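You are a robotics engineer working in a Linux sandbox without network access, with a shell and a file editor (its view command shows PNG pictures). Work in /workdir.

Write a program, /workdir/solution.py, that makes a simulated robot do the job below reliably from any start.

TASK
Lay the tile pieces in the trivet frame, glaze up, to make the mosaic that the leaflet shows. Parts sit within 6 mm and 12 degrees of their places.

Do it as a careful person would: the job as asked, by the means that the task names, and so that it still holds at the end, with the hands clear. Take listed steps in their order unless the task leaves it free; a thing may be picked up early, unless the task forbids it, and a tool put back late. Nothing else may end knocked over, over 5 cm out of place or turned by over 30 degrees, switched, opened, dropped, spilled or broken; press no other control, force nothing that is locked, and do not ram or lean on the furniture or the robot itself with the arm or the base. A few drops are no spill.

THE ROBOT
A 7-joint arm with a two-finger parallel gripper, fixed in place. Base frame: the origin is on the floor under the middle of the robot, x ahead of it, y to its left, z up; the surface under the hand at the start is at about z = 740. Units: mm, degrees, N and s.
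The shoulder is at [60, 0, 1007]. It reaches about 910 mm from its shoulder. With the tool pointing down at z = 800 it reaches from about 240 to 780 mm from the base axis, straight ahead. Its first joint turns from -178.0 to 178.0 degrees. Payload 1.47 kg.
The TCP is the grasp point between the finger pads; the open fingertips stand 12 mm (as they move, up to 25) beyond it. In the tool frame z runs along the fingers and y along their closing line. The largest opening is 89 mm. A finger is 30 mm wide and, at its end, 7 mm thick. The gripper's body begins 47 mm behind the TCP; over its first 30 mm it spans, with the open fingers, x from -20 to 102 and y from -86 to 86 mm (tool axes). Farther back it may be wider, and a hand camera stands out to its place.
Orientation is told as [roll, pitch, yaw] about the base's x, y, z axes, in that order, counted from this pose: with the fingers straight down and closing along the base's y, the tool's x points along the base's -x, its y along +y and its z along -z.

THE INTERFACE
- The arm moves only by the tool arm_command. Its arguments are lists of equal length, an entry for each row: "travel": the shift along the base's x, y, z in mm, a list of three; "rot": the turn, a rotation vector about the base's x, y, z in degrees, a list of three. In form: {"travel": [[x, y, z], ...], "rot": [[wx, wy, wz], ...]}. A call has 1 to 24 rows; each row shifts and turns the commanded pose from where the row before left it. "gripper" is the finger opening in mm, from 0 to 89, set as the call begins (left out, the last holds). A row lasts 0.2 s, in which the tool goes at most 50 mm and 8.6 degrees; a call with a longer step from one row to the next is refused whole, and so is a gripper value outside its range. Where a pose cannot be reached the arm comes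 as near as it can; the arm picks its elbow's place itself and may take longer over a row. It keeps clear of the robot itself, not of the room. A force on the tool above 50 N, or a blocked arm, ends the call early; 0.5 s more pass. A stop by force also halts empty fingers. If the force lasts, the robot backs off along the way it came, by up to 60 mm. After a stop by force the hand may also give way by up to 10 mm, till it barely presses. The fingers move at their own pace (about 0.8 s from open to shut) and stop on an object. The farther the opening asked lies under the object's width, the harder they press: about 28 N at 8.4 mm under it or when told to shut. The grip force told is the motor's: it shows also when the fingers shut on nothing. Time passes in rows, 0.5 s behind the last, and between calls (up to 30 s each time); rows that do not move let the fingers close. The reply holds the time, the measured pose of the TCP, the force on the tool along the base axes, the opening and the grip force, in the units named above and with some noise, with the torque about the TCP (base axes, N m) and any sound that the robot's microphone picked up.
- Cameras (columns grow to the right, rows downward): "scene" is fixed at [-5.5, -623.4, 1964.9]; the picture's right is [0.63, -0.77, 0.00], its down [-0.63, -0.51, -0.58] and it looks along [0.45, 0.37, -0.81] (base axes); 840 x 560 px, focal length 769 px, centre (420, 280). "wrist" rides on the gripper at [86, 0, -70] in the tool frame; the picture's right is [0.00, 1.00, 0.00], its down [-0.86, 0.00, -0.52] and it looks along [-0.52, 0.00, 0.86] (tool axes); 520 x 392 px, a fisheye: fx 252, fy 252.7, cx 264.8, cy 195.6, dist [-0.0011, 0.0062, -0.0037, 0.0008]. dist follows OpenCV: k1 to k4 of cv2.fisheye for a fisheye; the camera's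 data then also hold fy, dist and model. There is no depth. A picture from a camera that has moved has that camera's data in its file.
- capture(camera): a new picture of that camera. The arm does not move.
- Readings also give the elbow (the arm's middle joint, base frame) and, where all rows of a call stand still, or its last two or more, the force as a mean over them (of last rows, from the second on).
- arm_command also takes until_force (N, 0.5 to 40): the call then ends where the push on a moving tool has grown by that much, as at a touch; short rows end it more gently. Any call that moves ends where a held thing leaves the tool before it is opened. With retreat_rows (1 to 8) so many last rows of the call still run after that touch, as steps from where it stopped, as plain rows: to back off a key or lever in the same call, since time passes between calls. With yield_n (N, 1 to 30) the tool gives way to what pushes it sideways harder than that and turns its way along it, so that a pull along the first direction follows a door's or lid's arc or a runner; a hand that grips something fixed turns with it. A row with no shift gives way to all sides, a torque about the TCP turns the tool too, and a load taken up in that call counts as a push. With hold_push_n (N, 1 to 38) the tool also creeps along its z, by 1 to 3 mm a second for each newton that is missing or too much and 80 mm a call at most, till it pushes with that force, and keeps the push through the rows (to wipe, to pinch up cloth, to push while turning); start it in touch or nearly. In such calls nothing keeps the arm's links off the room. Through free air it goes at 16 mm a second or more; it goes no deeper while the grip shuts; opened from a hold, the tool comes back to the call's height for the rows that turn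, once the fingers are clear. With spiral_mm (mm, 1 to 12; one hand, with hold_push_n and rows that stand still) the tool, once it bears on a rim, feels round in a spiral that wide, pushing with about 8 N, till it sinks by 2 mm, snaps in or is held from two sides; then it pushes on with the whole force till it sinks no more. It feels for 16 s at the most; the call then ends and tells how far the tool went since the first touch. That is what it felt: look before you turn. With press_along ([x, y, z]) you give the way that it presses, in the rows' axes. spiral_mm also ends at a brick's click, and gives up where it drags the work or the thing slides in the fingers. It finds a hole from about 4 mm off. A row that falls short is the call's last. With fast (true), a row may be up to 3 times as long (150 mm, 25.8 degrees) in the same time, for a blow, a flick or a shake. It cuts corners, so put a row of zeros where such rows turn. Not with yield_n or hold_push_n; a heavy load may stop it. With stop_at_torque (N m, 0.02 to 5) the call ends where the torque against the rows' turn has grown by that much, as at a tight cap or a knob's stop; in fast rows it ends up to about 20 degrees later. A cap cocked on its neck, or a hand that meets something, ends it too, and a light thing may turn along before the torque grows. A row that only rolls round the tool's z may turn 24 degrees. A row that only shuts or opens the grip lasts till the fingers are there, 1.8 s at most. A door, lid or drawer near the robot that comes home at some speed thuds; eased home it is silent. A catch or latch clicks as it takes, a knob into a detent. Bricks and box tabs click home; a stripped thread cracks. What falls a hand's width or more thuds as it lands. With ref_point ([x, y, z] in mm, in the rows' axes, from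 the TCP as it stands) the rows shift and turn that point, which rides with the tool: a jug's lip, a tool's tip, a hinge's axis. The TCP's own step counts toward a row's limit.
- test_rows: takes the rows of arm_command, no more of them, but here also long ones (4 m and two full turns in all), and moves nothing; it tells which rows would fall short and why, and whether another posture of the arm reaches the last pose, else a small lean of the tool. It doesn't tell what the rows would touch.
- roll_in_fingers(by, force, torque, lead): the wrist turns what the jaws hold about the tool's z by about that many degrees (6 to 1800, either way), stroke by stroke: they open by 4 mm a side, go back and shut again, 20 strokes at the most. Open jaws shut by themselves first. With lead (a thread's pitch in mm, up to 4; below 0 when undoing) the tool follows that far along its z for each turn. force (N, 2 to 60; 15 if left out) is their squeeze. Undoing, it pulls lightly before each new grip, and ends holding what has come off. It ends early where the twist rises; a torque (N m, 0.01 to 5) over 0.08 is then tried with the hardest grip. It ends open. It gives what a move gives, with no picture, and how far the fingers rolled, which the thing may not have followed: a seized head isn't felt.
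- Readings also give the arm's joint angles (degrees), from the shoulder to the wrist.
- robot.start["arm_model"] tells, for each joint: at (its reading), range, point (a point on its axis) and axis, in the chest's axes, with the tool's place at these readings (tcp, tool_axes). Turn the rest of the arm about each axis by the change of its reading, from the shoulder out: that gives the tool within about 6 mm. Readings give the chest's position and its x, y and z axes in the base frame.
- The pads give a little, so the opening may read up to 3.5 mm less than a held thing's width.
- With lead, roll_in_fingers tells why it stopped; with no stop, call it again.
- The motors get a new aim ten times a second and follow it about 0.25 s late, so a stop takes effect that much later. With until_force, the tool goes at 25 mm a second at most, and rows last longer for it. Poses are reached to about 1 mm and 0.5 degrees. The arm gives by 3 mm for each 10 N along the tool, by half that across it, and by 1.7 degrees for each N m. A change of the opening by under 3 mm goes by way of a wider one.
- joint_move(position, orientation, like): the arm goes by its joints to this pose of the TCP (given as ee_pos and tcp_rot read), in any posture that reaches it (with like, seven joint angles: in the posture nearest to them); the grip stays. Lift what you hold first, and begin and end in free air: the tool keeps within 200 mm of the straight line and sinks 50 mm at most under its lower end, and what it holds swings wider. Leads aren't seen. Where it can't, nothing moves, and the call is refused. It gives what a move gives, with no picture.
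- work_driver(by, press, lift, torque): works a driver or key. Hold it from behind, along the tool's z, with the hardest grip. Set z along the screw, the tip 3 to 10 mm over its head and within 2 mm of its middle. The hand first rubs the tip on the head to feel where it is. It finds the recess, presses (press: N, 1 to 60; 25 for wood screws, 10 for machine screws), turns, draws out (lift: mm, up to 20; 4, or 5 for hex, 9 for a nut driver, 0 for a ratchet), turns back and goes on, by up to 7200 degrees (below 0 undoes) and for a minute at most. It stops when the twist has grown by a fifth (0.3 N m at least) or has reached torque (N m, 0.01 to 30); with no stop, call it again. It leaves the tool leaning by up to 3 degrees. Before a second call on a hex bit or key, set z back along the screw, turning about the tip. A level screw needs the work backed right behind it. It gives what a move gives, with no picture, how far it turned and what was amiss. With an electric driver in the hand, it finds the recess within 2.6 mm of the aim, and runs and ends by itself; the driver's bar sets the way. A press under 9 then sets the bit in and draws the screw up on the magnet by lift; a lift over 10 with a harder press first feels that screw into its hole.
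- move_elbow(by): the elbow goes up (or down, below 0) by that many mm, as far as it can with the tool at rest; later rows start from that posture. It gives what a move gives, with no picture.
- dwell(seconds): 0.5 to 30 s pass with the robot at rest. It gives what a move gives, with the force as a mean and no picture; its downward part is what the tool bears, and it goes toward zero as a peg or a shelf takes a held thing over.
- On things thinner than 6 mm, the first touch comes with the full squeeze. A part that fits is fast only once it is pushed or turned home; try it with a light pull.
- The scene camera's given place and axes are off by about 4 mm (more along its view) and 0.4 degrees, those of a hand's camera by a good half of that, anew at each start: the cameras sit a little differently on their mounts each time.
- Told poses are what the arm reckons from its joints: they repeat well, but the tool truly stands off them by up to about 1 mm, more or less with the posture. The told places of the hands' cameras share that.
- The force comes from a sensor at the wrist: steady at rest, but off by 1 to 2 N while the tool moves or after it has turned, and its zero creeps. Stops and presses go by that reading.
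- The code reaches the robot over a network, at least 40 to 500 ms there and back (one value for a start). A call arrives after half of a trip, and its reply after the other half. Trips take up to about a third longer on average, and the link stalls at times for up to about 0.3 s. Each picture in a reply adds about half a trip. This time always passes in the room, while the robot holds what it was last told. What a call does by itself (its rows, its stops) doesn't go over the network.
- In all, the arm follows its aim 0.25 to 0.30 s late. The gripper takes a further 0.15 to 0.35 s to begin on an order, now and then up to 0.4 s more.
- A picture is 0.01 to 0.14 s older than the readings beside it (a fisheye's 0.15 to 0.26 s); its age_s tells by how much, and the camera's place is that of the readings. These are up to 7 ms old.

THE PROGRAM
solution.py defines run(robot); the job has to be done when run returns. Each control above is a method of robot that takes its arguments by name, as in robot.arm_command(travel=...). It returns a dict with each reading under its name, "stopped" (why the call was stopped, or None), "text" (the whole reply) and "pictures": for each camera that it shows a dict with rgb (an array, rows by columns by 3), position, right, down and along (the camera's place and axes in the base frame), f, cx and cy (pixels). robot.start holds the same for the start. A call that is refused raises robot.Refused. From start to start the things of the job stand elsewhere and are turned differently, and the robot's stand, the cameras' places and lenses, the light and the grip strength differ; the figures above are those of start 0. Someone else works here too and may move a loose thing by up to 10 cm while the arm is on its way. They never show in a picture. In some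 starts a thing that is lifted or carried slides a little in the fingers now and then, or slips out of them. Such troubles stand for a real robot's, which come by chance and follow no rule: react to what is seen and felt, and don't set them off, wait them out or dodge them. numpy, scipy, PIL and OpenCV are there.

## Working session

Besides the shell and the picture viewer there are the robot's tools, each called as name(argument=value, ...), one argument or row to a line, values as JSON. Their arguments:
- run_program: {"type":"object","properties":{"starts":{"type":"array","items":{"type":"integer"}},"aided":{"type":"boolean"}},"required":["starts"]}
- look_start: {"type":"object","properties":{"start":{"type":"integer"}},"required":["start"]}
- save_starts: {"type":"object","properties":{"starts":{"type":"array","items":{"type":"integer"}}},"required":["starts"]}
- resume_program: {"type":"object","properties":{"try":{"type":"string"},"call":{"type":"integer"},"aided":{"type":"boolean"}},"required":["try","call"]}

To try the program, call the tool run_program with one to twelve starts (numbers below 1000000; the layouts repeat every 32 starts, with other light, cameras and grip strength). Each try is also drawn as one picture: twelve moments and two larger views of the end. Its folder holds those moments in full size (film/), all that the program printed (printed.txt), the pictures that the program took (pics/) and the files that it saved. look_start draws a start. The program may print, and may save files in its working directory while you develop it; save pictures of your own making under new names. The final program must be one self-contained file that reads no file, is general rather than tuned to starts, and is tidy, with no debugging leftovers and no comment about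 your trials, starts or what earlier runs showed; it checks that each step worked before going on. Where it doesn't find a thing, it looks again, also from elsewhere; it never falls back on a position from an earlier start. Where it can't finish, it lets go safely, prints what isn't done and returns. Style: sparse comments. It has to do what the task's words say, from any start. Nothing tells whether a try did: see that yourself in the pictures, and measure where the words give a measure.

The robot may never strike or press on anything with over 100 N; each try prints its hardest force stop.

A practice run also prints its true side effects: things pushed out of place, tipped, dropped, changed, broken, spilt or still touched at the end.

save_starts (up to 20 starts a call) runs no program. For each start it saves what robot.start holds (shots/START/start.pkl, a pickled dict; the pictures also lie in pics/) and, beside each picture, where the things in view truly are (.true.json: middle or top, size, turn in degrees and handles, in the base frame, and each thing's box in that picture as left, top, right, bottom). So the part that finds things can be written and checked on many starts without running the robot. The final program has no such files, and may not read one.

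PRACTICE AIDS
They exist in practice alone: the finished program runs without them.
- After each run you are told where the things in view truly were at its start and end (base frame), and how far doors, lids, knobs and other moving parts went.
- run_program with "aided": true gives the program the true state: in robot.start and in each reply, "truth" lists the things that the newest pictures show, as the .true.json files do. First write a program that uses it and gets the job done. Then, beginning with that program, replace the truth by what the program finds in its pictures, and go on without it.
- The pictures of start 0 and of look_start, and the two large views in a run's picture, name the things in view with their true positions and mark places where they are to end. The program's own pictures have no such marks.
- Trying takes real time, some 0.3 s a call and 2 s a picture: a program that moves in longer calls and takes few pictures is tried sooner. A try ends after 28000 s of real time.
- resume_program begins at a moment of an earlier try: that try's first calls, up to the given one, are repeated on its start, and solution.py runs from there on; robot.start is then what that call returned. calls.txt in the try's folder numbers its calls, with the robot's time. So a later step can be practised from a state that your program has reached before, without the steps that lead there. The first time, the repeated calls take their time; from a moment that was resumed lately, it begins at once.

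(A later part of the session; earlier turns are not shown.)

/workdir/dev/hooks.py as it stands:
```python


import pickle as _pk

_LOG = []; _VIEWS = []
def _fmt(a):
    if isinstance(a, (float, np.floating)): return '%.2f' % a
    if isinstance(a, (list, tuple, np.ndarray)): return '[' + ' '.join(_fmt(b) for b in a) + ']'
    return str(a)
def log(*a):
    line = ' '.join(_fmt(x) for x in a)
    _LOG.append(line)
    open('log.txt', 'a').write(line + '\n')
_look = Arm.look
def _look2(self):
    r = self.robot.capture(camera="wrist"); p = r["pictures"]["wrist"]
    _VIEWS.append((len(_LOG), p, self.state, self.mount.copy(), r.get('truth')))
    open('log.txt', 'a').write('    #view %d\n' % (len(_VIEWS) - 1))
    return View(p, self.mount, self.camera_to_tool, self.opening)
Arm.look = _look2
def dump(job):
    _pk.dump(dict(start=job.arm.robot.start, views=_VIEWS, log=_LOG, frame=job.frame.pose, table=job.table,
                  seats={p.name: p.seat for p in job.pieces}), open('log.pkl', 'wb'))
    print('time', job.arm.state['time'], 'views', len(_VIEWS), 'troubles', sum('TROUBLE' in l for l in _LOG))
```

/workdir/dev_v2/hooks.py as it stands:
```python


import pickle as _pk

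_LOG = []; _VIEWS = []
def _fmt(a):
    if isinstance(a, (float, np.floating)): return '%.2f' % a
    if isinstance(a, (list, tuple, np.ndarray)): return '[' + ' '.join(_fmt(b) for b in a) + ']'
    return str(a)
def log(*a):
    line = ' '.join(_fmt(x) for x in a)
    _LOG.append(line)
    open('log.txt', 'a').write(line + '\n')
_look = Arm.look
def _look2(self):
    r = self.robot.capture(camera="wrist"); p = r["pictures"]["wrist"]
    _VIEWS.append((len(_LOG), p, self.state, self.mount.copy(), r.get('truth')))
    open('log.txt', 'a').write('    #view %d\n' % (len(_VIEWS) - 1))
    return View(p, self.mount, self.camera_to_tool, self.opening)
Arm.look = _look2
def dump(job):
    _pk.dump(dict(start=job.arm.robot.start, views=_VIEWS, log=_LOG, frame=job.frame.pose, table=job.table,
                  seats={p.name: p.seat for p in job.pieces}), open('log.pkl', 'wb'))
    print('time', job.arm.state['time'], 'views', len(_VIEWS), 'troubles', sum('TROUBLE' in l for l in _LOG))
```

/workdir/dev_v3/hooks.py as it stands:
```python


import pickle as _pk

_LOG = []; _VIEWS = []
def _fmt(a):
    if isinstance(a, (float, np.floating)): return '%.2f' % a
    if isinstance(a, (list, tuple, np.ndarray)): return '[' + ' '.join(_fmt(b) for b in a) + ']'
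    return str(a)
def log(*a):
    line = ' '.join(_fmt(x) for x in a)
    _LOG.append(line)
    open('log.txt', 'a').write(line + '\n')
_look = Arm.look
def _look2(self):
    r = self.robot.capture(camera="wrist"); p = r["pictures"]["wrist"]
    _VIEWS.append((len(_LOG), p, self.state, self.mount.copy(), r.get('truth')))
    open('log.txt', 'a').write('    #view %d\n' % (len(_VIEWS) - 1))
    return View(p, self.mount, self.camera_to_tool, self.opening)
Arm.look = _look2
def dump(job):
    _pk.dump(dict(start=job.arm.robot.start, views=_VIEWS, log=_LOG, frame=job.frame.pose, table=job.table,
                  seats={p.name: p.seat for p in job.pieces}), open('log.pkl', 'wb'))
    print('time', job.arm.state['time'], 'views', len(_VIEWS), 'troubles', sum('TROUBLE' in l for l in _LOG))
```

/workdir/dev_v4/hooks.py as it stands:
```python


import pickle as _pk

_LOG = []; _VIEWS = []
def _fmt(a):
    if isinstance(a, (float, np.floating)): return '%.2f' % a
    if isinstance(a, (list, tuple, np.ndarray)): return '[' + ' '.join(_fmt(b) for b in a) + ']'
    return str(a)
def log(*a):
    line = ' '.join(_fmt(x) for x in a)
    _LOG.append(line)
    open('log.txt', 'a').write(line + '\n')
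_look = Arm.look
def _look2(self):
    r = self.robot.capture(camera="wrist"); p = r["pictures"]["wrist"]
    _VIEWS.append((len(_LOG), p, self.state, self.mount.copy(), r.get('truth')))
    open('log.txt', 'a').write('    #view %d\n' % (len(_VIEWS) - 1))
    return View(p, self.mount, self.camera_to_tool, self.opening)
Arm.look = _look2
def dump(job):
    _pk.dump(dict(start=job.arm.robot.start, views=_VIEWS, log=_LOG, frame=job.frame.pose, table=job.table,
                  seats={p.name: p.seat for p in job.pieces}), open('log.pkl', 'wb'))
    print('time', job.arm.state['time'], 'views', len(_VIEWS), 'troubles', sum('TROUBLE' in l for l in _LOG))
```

View /workdir/out/a.png

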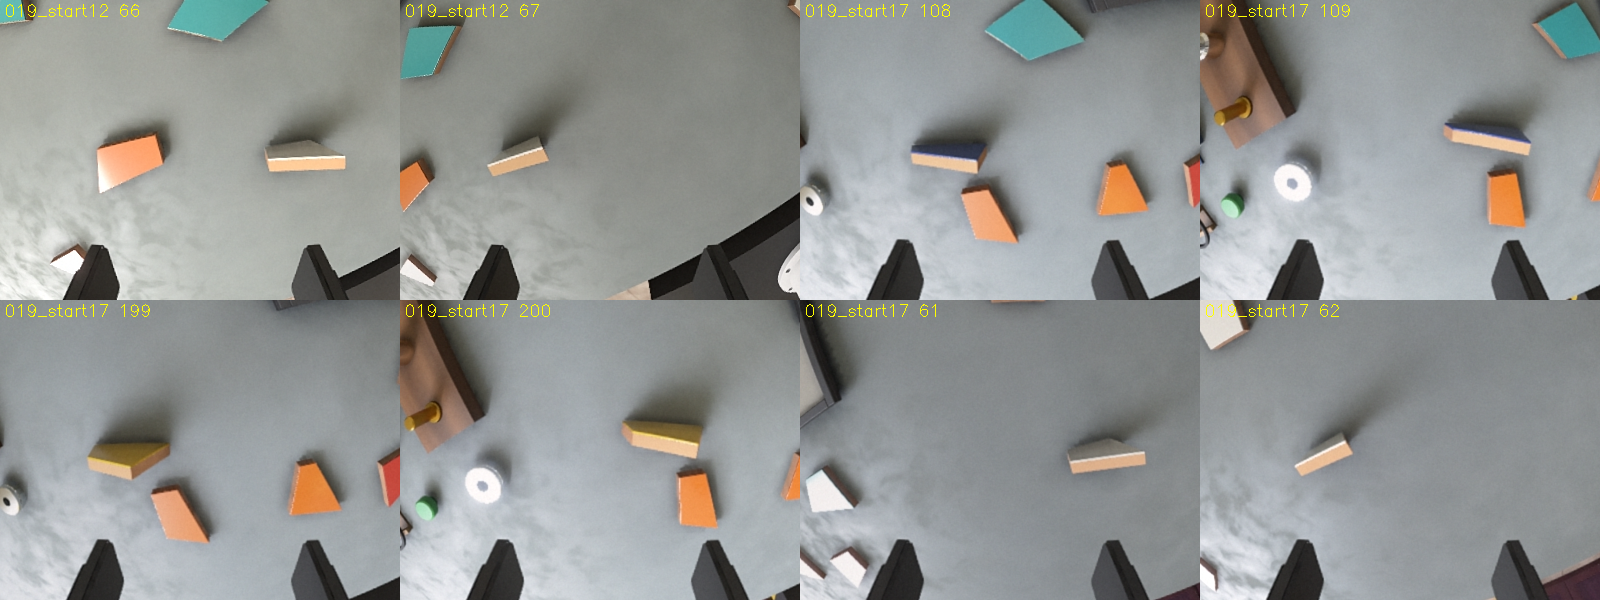

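```bash
cd /workdir && cat build.sh && wc -l dev/p*.py && ls runs | tail -12
```

```text
#!/bin/bash
cd /workdir
if [ "$1" = final ]; then cat dev/p[0-9]_*.py | grep -v '#DEV$' > solution.py
elif [ "$1" = trial ]; then cat dev/p[0-9]_*.py dev/hooks.py dev/trial.py > solution.py
else cat dev/p[0-9]_*.py dev/hooks.py > solution.py; fi
python -c "import ast;ast.parse(open('solution.py').read())" && wc -l solution.py
   14 dev/p0_head.py
   16 dev/p0_mosaic.py
  159 dev/p1_geom.py
   86 dev/p2_arm.py
   63 dev/p3_view.py
  238 dev/p4_fit.py
  237 dev/p5_find.py
  291 dev/p6_plan.py
  823 dev/p7_job.py
 1927 total
015_start15
015_start16
015_start17
015_start18
015_start19
016_start19
017_start10
017_start15
017_start18
018_start12
019_start12
019_start17
```

```bash
cd /workdir && cat dev/p0_head.py dev/p0_mosaic.py dev/p1_geom.py dev/p2_arm.py
```

```text
"""Lays the tile pieces in the trivet frame, step by step as the leaflet shows.

The hand camera finds the frame, the pieces and whatever stands in the way. Each piece is
gripped by its upper half, measured in the fingers against the frame, lowered into its place
and checked there. Lengths are in mm, angles in degrees, poses are 4 x 4 matrices.
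"""
from collections import Counter, namedtuple
from contextlib import suppress

import cv2
import numpy as np
from scipy.spatial.transform import Rotation

# The leaflet's view from above, about the frame's middle, in the order of its steps.
MOSAIC = [
    ("large", "green", [(-56.5, 31.9), (-4.9, 45.0), (-7.9, 68.6), (-66.3, 68.6)]),
    ("small", "yellow", [(-88.6, 10.9), (-58.6, 29.0), (-69.1, 68.6), (-88.6, 68.6)]),
    ("small", "red", [(57.0, 33.5), (88.6, 48.1), (88.6, 68.6), (54.0, 68.6)]),
    ("small", "white", [(18.5, 15.7), (54.4, 32.2), (51.2, 68.6), (29.5, 68.6)]),
    ("small", "blue", [(2.7, 8.5), (15.3, 14.3), (26.7, 68.6), (-5.1, 68.6)]),
    ("large", "white", [(-44.5, -13.2), (0.0, 7.2), (-4.5, 42.3), (-55.8, 29.3)]),
    ("small", "teal", [(-88.6, -33.5), (-47.0, -14.4), (-57.9, 26.2), (-88.5, 7.7)]),
    ("large", "yellow", [(9.2, -29.8), (56.0, -38.8), (41.3, 23.2), (16.9, 12.0)]),
    ("large", "teal", [(50.8, -5.2), (88.6, -18.0), (88.6, 45.0), (43.8, 24.4)]),
    ("large", "red", [(-88.6, -68.6), (-44.2, -68.6), (-43.4, -15.7), (-88.6, -36.5)]),
    ("large", "orange", [(-40.8, -28.5), (4.4, -40.8), (13.8, 10.6), (-40.6, -14.5)]),
    ("small", "orange", [(65.9, -68.6), (88.6, -68.6), (88.6, -20.9), (51.6, -8.4)]),
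    ("large", "blue", [(2.2, -68.6), (63.1, -68.6), (56.7, -41.7), (8.8, -32.5)]),
    ("small", "green", [(-41.4, -68.6), (-0.6, -68.6), (3.9, -43.6), (-40.9, -31.3)]),
]
HUES = {"red": (-15, 15), "orange": (13, 33), "yellow": (35, 58), "green": (80, 145),
        "teal": (152, 205), "blue": (205, 260), "clay": (10, 36)}
TABLE, THICK, BEVEL = 740.0, 10.0, 0.7
FRAME_OUT, FRAME_IN, FLOOR, RIM = (98.0, 78.0), (90.0, 70.0), 12.0, 17.0
LEAFLET_WIDTH, LEAFLET_HEIGHT, LEAFLET_LEAN = 420.0, 297.0, 30.0

SHOULDER = np.array([60.0, 0.0, 1007.0])
UPPER_ARM, FOREARM, STRETCH, FOLD, LEAST_BEND = 298.0, 351.0, 643.0, 170.0, 21.0
WRIST_BACK, WRIST_SIDE, ROLL_LIMIT = 247.0, 76.0, 158.0
PAD, MAX_OPENING = 15.0, 89.0
LENS = np.array([86.0, 0.0, -70.0])

GRID = 3.0
CELLS = np.stack(np.meshgrid(np.arange(180.0, 1060.0, GRID), np.arange(-780.0, 780.0, GRID),
                             indexing="ij"), -1)


# ---------------------------------------------------------------- geometry

def wrap(angle):
    return (angle + 180.0) % 360.0 - 180.0


def unit(v):
    return v / (np.linalg.norm(v, axis=-1, keepdims=True) + 1e-12)


def direction(angle):
    a = np.radians(angle)
    return np.stack([np.cos(a), np.sin(a)], -1)


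def bearing(v):
    return np.degrees(np.arctan2(v[..., 1], v[..., 0]))


def rigid(axes, origin):
    T = np.eye(4)
    T[:3, :3], T[:3, 3] = axes, origin
    return T


def flat_pose(x, y, z, yaw):
    c, s = direction(yaw)
    return rigid([[c, -s, 0], [s, c, 0], [0, 0, 1]], [x, y, z])


def step_pose(d):
    return rigid(Rotation.from_rotvec(d[3:6], degrees=True).as_matrix(), d[:3])


def inv(T):
    return rigid(T[:3, :3].T, -T[:3, :3].T @ T[:3, 3])


def apply(T, points):
    return points @ T[:3, :3].T + T[:3, 3]


def yaw_of(T):
    return float(bearing(T[:2, 0]))


def slope_of(T):
    return float(np.degrees(np.arccos(np.clip(T[2, 2], -1, 1))))


def levelled(T, z):
    return flat_pose(T[0, 3], T[1, 3], z, yaw_of(T))


def apart(A, B):
    return float(np.linalg.norm(A[:2, 3] - B[:2, 3])), abs(wrap(yaw_of(A) - yaw_of(B)))


def at_height(xy, z):
    xy = np.asarray(xy, float)
    return np.concatenate([xy, np.broadcast_to(z, xy.shape[:-1])[..., None]], -1)


def rectangle(x0, x1, y0, y1):
    return np.array([[x0, y0], [x1, y0], [x1, y1], [x0, y1]], float)


def normals_of(outline):
    along = unit(np.roll(outline, -1, 0) - outline)
    return np.stack([along[:, 1], -along[:, 0]], 1)


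def along_outline(outline, spacing):
    return np.concatenate([
        np.linspace(a, b, int(np.linalg.norm(b - a) / spacing) + 1, endpoint=False)
        for a, b in zip(outline, np.roll(outline, -1, 0))])


class Prism:
    """A convex outline between two heights, as half-spaces in the base frame."""

    def __init__(self, T, outline, low, high, grow=0.0):
        sides = normals_of(outline)
        normals = np.vstack([at_height(sides, 0.0), [[0, 0, 1], [0, 0, -1]]])
        limits = np.r_[(sides * outline).sum(1), high, -low] + grow
        self.normals = normals @ T[:3, :3].T
        self.limits = limits + self.normals @ T[:3, 3]

    def gap(self, points):
        return (points @ self.normals.T - self.limits).max(-1)

    def hides(self, eye, points):
        rate = (points - eye) @ self.normals.T
        rate[np.abs(rate) < 1e-9] = 1e-9
        cross = (self.limits - self.normals @ eye) / rate
        enter = np.where(rate < 0, cross, 0.0).max(-1)
        leave = np.where(rate > 0, cross, 1.0).min(-1)
        return enter < leave


def tip_depth(opening):
    """How far the fingertips stand beyond the TCP; they swing on 55 mm links."""
    return np.sqrt(55.0 ** 2 - (opening / 2 - 9.0) ** 2) - 29.8


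def azimuth(points):
    return bearing(points[..., :2] - SHOULDER[:2])


def tool_axes(heading, tilt):
    """Heading: where the camera's side points. Tilt: how far the fingers lean that way."""
    heading, tilt = np.broadcast_arrays(heading, tilt)
    h, t = direction(heading), direction(tilt)
    x = at_height(h * t[..., :1], t[..., 1])
    z = at_height(h * t[..., 1:], -t[..., 0])
    return np.stack([x, np.cross(z, x), z], -1)


def stance(point, roll, tilt):
    """A tool pose as x, y, z, heading, tilt, given by the wrist's roll from straight outward."""
    point = np.asarray(point, float)
    return np.r_[point, azimuth(point) - roll, tilt]


def stance_pose(s):
    return rigid(tool_axes(s[3], s[4]), s[:3])


def stance_of(T):
    heading = azimuth(T[:3, 3]) + wrap(bearing(T[:2, 1]) + 90.0 - azimuth(T[:3, 3]))
    return np.r_[T[:3, 3], heading, np.degrees(np.arcsin(T[2, 0]))]


def raised(s, dz):
    return s + np.array([0, 0, dz, 0, 0])


def between(a, b, mm=40.0, degrees=8.0):
    count = max(np.linalg.norm(b[:3] - a[:3]) / mm, np.linalg.norm(b[3:] - a[3:]) / degrees)
    return np.linspace(a, b, int(count) + 2)[1:]


# ---------------------------------------------------------------- arm

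class Arm:
    def __init__(self, robot):
        self.robot = robot
        self.state = robot.start
        self.mount = np.eye(4)
        self.camera_to_tool = inv(camera_pose(robot.start["pictures"]["wrist"])) @ self.pose

    @property
    def pose(self):
        turn = Rotation.from_euler("xyz", self.state["tcp_rot"], degrees=True).as_matrix()
        return rigid(turn @ np.diag([-1.0, 1.0, -1.0]), self.state["ee_pos"])

    @property
    def stance(self):
        T = self.pose
        near = azimuth(T[:3, 3]) - self.state["joint angles"][6]
        heading = near + wrap(bearing(T[:2, 1]) + 90.0 - near)
        return np.r_[T[:3, 3], heading, np.degrees(np.arcsin(T[2, 0]))]

    @property
    def opening(self):
        return float(self.state["grip_width"])

    def follow(self, poses, rest=0, **options):
        """Goes through the poses, one a row; returns why it was stopped, or None."""
        chain = [self.pose] + list(poses)
        chain += chain[-1:] * rest
        rows = [((b[:3, 3] - a[:3, 3]).tolist(),
                 Rotation.from_matrix(b[:3, :3] @ a[:3, :3].T).as_rotvec(degrees=True).tolist())
                for a, b in zip(chain, chain[1:])]
        for first in range(0, len(rows), 24):
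            travel, rot = map(list, zip(*rows[first:first + 24]))
            stopped = self.call(self.robot.arm_command, travel=travel, rot=rot, **options)
            if stopped:
                return stopped
        return None

    def go(self, *stances, mm=40.0, **options):
        path = [self.stance]
        for s in stances:
            path.extend(between(path[-1], s, mm))
        return self.follow([stance_pose(s) for s in path[1:]], **options)

    def shift(self, target, mm=40.0, **options):
        here = self.pose
        turn = Rotation.from_matrix(target[:3, :3] @ here[:3, :3].T).as_rotvec(degrees=True)
        travel = target[:3, 3] - here[:3, 3]
        count = int(max(np.linalg.norm(travel) / mm, np.linalg.norm(turn) / 6.0)) + 1
        poses = [rigid(Rotation.from_rotvec(turn * f, degrees=True).as_matrix() @ here[:3, :3],
                       here[:3, 3] + travel * f) for f in np.arange(1, count + 1) / count]
        return self.follow(poses, **options)

    def rise(self, dz, **options):
        return self.shift(flat_pose(0, 0, dz, 0) @ self.pose, **options)

    def grip(self, opening):
        opening = float(np.clip(opening, 0.0, MAX_OPENING))
        return self.follow([], rest=5, gripper=opening)

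    def call(self, control, **arguments):
        """Works one of the robot's controls; returns why it was stopped or refused, or None."""
        try:
            self.state = control(**arguments)
        except self.robot.Refused as refusal:
            return str(refusal)
        return self.state["stopped"]

    def tidy_posture(self):
        """Keeps the elbow up and, by a move high over the table, the wrist bent the usual way."""
        if abs(self.state["joint angles"][4]) > 100.0:
            high = raised(self.stance, max(TABLE + 300.0 - self.stance[2], 0.0))
            home = np.r_[460.0, 0.0, TABLE + 320.0]
            self.go(raised(self.stance, 60.0), np.r_[(high[:2] + home[:2]) / 2, high[2:]])
            self.call(self.robot.joint_move, position=home.tolist(), orientation=[0, 0, 180],
                      like=[0, -15, 0, 115, 0, 80, 0])
            log('  unflip', self.state["joint angles"])  #DEV
        if abs(self.state["joint angles"][2]) > 18.0:
            self.call(self.robot.move_elbow, by=150)

    def look(self):
        picture = self.robot.capture(camera="wrist")["pictures"]["wrist"]
        return View(picture, self.mount, self.camera_to_tool, self.opening)
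```

```bash
cd /workdir && cat dev/p3_view.py dev/p4_fit.py
```

```text
# ---------------------------------------------------------------- pictures

def camera_pose(picture):
    u, _, v = np.linalg.svd(np.array([picture[k] for k in ("right", "down", "along")], float).T)
    return rigid(u @ v, picture["position"])


class View:
    """A picture of the hand camera; mount is the correction of the camera's told pose."""

    def __init__(self, picture, mount, camera_to_tool, opening):
        self.rgb = np.asarray(picture["rgb"], np.float32)
        self.told = camera_pose(picture)
        self.mount = mount
        self.white = table_colour(self)
        self.tool = self.told @ camera_to_tool
        self.focal = np.array([picture["f"], picture["fy"]], float)
        self.centre = np.array([picture["cx"], picture["cy"]], float)
        self.dist = np.r_[np.asarray(picture["dist"], float)[::-1], 1.0]
        self.hand = [Prism(self.tool, rectangle(-37, 37, -90, 90), -150, -46)]
        inner, tip = opening / 2, tip_depth(opening)
        for side in (-1, 1):
            for half, near, far, end in ((16, 1.2, 9, 1), (16, 1.2, 15, -14), (19, 0, 42, -42)):
                y0, y1 = sorted((side * (inner + near), side * (inner + far)))
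                self.hand.append(Prism(self.tool, rectangle(-half, half, y0, y1), -60, tip + end))

    @property
    def camera(self):
        return self.told @ self.mount

    def project(self, points, camera=None):
        q = apply(inv(self.camera if camera is None else camera), points)
        r = np.hypot(q[..., 0], q[..., 1]) + 1e-9
        angle = np.arctan2(r, q[..., 2])
        scale = angle * np.polyval(self.dist, angle ** 2) / r
        return self.centre + self.focal * q[..., :2] * scale[..., None]

    def on_plane(self, pixels, z):
        q = (pixels - self.centre) / self.focal
        bent = np.linalg.norm(q, axis=-1)
        angle = bent
        for _ in range(4):
            angle = bent / np.polyval(self.dist, angle ** 2)
        camera = self.camera
        rays = at_height(unit(q) * np.sin(angle)[..., None], np.cos(angle)) @ camera[:3, :3].T
        return camera[:3, 3] + rays * ((z - camera[2, 3]) / np.minimum(rays[..., 2:], -0.05))

    def sees(self, points, solids=(), border=5.0):
        pixels = self.project(points)
        size = np.array(self.rgb.shape[1::-1])
        seen = ((pixels > border) & (pixels < size - 1 - border)).all(-1)
        seen &= np.linalg.norm(pixels - self.centre, axis=-1) < 272.0 - border
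        eye = self.camera[:3, 3]
        for solid in [*self.hand, *solids]:
            seen[seen] = ~solid.hides(eye, points[seen])
        return seen

    def sample(self, pixels):
        grid = pixels.reshape(len(pixels), -1, 2).astype(np.float32)
        colours = cv2.remap(self.rgb, grid[..., 0], grid[..., 1], cv2.INTER_LINEAR)
        return colours.reshape(pixels.shape[:-1] + (3,))


# ---------------------------------------------------------------- fitting edges

class Edges:
    """Short stretches of a body's level edges, in its own axes."""

    def __init__(self, outline, z, length, skip, inward=False):
        mid, half, out = [], [], []
        for a, b, normal in zip(outline, np.roll(outline, -1, 0), normals_of(outline)):
            along = unit(b - a)
            a, b = a + skip * along, b - skip * along
            count = max(1, round(np.linalg.norm(b - a) / length))
            for k in range(count):
                mid.append(a + (b - a) * (k + 0.5) / count)
                half.append((b - a) / count / 2)
                out.append(-normal if inward else normal)
        self.mid, self.half, self.out = at_height(mid, z), at_height(half, 0), at_height(out, 0)

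    def facing(self, view, T):
        """Whether the camera looks onto the wall under each stretch."""
        return ((apply(inv(T), view.camera[:3, 3]) - self.mid) * self.out).sum(1) > 0

    def in_sight(self, view, T, solids, aside=0.0):
        return np.logical_and(*(view.sees(apply(T, self.mid + aside * self.out + end), solids)
                                for end in (self.half, -self.half)))

    def across(self, view, T):
        """Each stretch in the picture: its middle, its run and its outward normal."""
        middle, ahead, behind, outside = (view.project(apply(T, self.mid + step))
                                          for step in (0.0, self.half, -self.half, self.out))
        normals = unit(ahead - behind)[:, ::-1] * [1, -1]
        normals *= np.sign(((outside - middle) * normals).sum(1))[:, None]
        return middle, ahead - behind, normals


def fading(profile, offsets):
    """Where each colour profile has lost most of the tint that it begins with; inf if nowhere."""
    tint = profile - np.roll(profile, 1, -1)
    own = tint[:, :2].mean(1, keepdims=True)
    clear = np.abs(own) > np.maximum(18.0, 0.5 * np.abs(own).max(-1, keepdims=True))
    share = np.where(clear, tint / np.where(clear, own, 1.0), 1.0).min(-1) - 0.35
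    rows, k = np.arange(len(share)), (share < 0).argmax(1)
    back = share[rows, k] / np.minimum(share[rows, k] - share[rows, k - 1], -1e-6)
    return np.where(k > 2, offsets[k] - 0.5 * back, np.inf)


class Marks:
    """The steps in colour that a picture shows across the stretches, within reach pixels.

    The rule tells which step counts: the "outermost", the "innermost", or the innermost that
    gets "brighter" or "darker" outward.
    """

    def __init__(self, view, T, edges, use, reach, rule, shade=1.0):
        self.view, self.points = view, edges.mid[use]
        self.centres, along, self.normals = (a[use] for a in edges.across(view, T))
        count = 2 * int(np.ceil(reach))
        self.offsets = np.arange(-count, count + 1) / 2.0
        self.peaks = np.zeros((len(self.points), len(self.offsets)))
        self.found = np.zeros(len(self.points), bool)
        self.shifts = np.zeros(len(self.points))
        if not len(self.points):
            return
        offsets = np.arange(-count - 3, count + 4) / 2.0
        grid = (self.centres[:, None, None] + self.normals[:, None, None] * offsets[:, None]
                + along[:, None, None] * np.linspace(-0.42, 0.42, 7)[:, None, None])
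        profile = view.sample(grid).mean(1)
        profile -= (1.0 - shade) * profile.mean(-1, keepdims=True)
        step = profile[:, 2:] - profile[:, :-2]
        size, brighter = np.linalg.norm(step, axis=-1), step.sum(-1) > 0
        if rule == "brighter":
            size *= brighter
        inner = size[:, 2:-2]
        self.peaks = inner * ((inner >= size[:, 1:-3]) & (inner > size[:, 3:-1]) & (inner > 3.0))
        clear = self.peaks > 0.45 * size.max(1, keepdims=True)
        if rule == "darker":
            darker = (clear | (self.peaks > 15.0)) & (step.min(-1) < -0.35 * size)[:, 2:-2]
            clear = np.where(darker.any(1, keepdims=True), darker, clear)
        self.found = clear.any(1)
        last = len(self.offsets) - 1 - clear[:, ::-1].argmax(1)
        pick = (last if rule == "outermost" else clear.argmax(1)) + 2
        rows, window = np.arange(len(pick)), pick[:, None] + np.arange(-2, 3)
        weight = (step[rows[:, None], window] * unit(step[rows, pick])[:, None]).sum(-1)
        weight = np.maximum(weight - 0.4 * weight[:, 2:3], 0.0) + 1e-9
        self.shifts = (weight * offsets[window + 1]).sum(1) / weight.sum(1)
        if rule == "darker":
            faded = fading(profile, offsets)
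            self.shifts = np.minimum(np.where(self.found, self.shifts, np.inf), faded)
            self.found = np.isfinite(self.shifts)

    def offsets_at(self, T, camera=None):
        seen = self.view.project(apply(T, self.points), camera)
        return ((seen - self.centres) * self.normals).sum(1)

    def errors(self, T, camera=None):
        return (self.offsets_at(T, camera) - self.shifts)[self.found]

    def votes(self, T, moves, blur):
        """How many stretches fall on a step after each move in x, y and yaw."""
        rates = [self.offsets_at(T @ flat_pose(x, y, 0.0, yaw)) for x, y, yaw in np.eye(3)]
        index = np.rint(2.0 * (moves @ np.array(rates) - self.offsets[0])).astype(int)
        nearness = np.maximum(1.0 - np.abs(self.offsets[:, None] - self.offsets) / blur, 0.0)
        support = ((1.0 - np.exp(-self.peaks / 12.0))[:, :, None] * nearness).max(1, initial=0.0)
        return support[np.arange(len(support)), np.clip(index, 0, len(self.offsets) - 1)].sum(1)


def solve(errors, sigma, scale, start=None):
    """Robust least squares about a prior of zero; a sigma of 0 holds that unknown still."""
    sigma = np.asarray(sigma, float)
    free = np.flatnonzero(sigma)
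    x = np.zeros(len(sigma)) if start is None else np.array(start, float)
    base = errors(x)
    slopes = np.stack([(errors(x + 0.01 * np.eye(len(x))[k]) - base) / 0.01 for k in free], 1)
    prior = np.diag(sigma[free] ** -2.0)
    step = np.zeros(len(free))
    for width in (4 * scale, 2 * scale, scale, scale, scale):
        weight = 1.0 / (1.0 + ((base + slopes @ step) / width) ** 2) ** 2
        normal = slopes.T @ (slopes * weight[:, None]) + prior
        step = -np.linalg.solve(normal, slopes.T @ (weight * base) + prior @ x[free])
    x[free] += step
    return x


def vote(marks_at, guess, mm, degrees, pixels_per_mm):
    """The pose within that shift and turn of the guess that the most edges speak for."""
    steps = np.linspace(-1.0, 1.0, 17)
    moves = np.stack(np.meshgrid(steps, steps, steps), -1).reshape(-1, 3)
    total = -0.7 * (moves ** 2).sum(1)
    moves = moves * [mm, mm, degrees]
    for marks in marks_at(guess, 2.0 + pixels_per_mm * (mm + 0.4 * degrees)):
        total = total + marks.votes(guess, moves, 1.6 + pixels_per_mm * mm / 12.0)
    x, y, yaw = moves[total.argmax()]
    return guess @ flat_pose(x, y, 0.0, yaw)


class Fit:
    """The pose near a guess at which a body's edges best lie on those in the pictures."""

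    def __init__(self, marks_at, guess, sigma, reaches, pivot=None):
        pivot = guess if pivot is None else pivot
        arm, x = inv(pivot) @ guess, np.zeros(6)
        for reach in reaches:
            marks = marks_at(pivot @ step_pose(x) @ arm, reach)

            def errors(d):
                return np.concatenate([m.errors(pivot @ step_pose(d) @ arm) for m in marks])

            x = solve(errors, sigma, max(0.9, reach / 4), x)
        self.pose = pivot @ step_pose(x) @ arm
        self.marks = marks  #DEV
        miss = np.abs(errors(x))
        self.tried = sum(len(m.points) for m in marks)
        self.hits = int((miss < 1.0).sum())
        self.score = self.hits / max(self.tried, 1)
        self.merit = np.maximum(1.0 - (miss / 1.2) ** 2, 0.0).sum() / (self.tried + 3)


def best_fit(fits):
    return max(fits, key=lambda fit: fit.merit)


FLAT = (30, 30, 0, 0, 0, 30)
CLAMPED = (3, 2, 0.7, 0.3, 2.5, 5)
FREE = (30, 30, 10, 15, 15, 30)
NEAR, WIDE = ((2.5, 4.0),), ((8.0, 14.0), (2.5, 4.0))


class Piece:
    """A tile piece; its own origin is the middle of its upper face."""

    def __init__(self, size, glaze, corners):
        corners = np.array(corners, float)
        m = cv2.moments(corners.astype(np.float32))
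        middle = np.array([m["m10"], m["m01"]]) / m["m00"]
        self.name, self.area = f"{size} {glaze} piece", m["m00"]
        self.place = flat_pose(*middle, FLOOR + THICK, 0.0)
        front = corners - middle
        self.faces = [(colour, outline, Edges(outline, -BEVEL, 5.0, 1.5),
                       Edges(outline, -THICK, 5.0, 1.5))
                      for colour, outline in ((glaze, front), ("clay", front[::-1] * [1, -1]))]
        self.pose = self.seat = None
        self.lie(False)

    def lie(self, face_down):
        self.face_down = face_down
        self.colour, self.outline, self.top, self.bottom = self.faces[face_down]

    def solid(self, T, grow=0.0):
        return Prism(T, self.outline, -THICK, 0.0, grow)

    def corners(self, T):
        return apply(T, at_height(self.outline, 0.0))

    def marks(self, view, T, reach, state, solids=()):
        """Marks on the edges that show best when the piece is "loose", "held" or "laid"."""
        top = self.top.in_sight(view, T, solids)
        if state == "laid":
            return [Marks(view, T, self.top, top, reach, "darker")]
        middle, _, normals = self.top.across(view, T)
        side = ((view.project(apply(T, self.bottom.mid)) - middle) * normals).sum(1)
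        far, near = side < 0.7, side > (2.5 if state == "held" else 4.5)
        shade = 1.0 if self.colour in ("white", "clay") else 0.3
        return [Marks(view, T, self.top, top & (far | near & (state == "loose")), reach,
                      "outermost", shade),
                Marks(view, T, self.top, top & ~far & ~near, reach, "innermost", shade),
                Marks(view, T, self.bottom, self.bottom.in_sight(view, T, solids) & near, reach,
                      "outermost", 0.5)]

    def fit(self, views, guess, sigma=FLAT, spans=NEAR, state="loose", pivot=None):
        def marks_at(T, reach):
            return [m for view in views for m in self.marks(view, T, reach, state)]

        distance = min(np.linalg.norm(guess[:3, 3] - view.camera[:3, 3]) for view in views)
        for mm, degrees in spans:
            guess = vote(marks_at, guess, mm, degrees, views[0].focal[0] / distance)
        fit = Fit(marks_at, guess, sigma, (2, 2) if sigma == FLAT else (3, 3, 2, 2), pivot)
        fit.distance, fit.face_down = distance, self.face_down
        fit.good = fit.score > 0.65 and fit.hits > 0.45 * len(self.top.mid)
        return fit

    def shows(self, view, T, solids=()):
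        """The shares of the face that are in sight, and of those that have its colour."""
        ring = along_outline(self.outline, 8.0)
        points = apply(T, at_height(np.vstack([0.8 * ring, 0.45 * ring]), 0.0))
        seen = view.sees(points, solids)
        if seen.sum() < 4:
            return 0.0, 0.0
        match = has_colour(view.sample(view.project(points[seen])) / view.white, self.colour, 0.12)
        return float(seen.mean()), float(match.mean())

    def coloured(self, views, T):
        return any(self.shows(view, T)[1] > 0.5 for view in views)


def mismatch(piece, A, B):
    """How far, seen from above, the piece's corners lie apart at the two poses, at most."""
    return float(np.linalg.norm((piece.corners(A) - piece.corners(B))[:, :2], axis=1).max())
```

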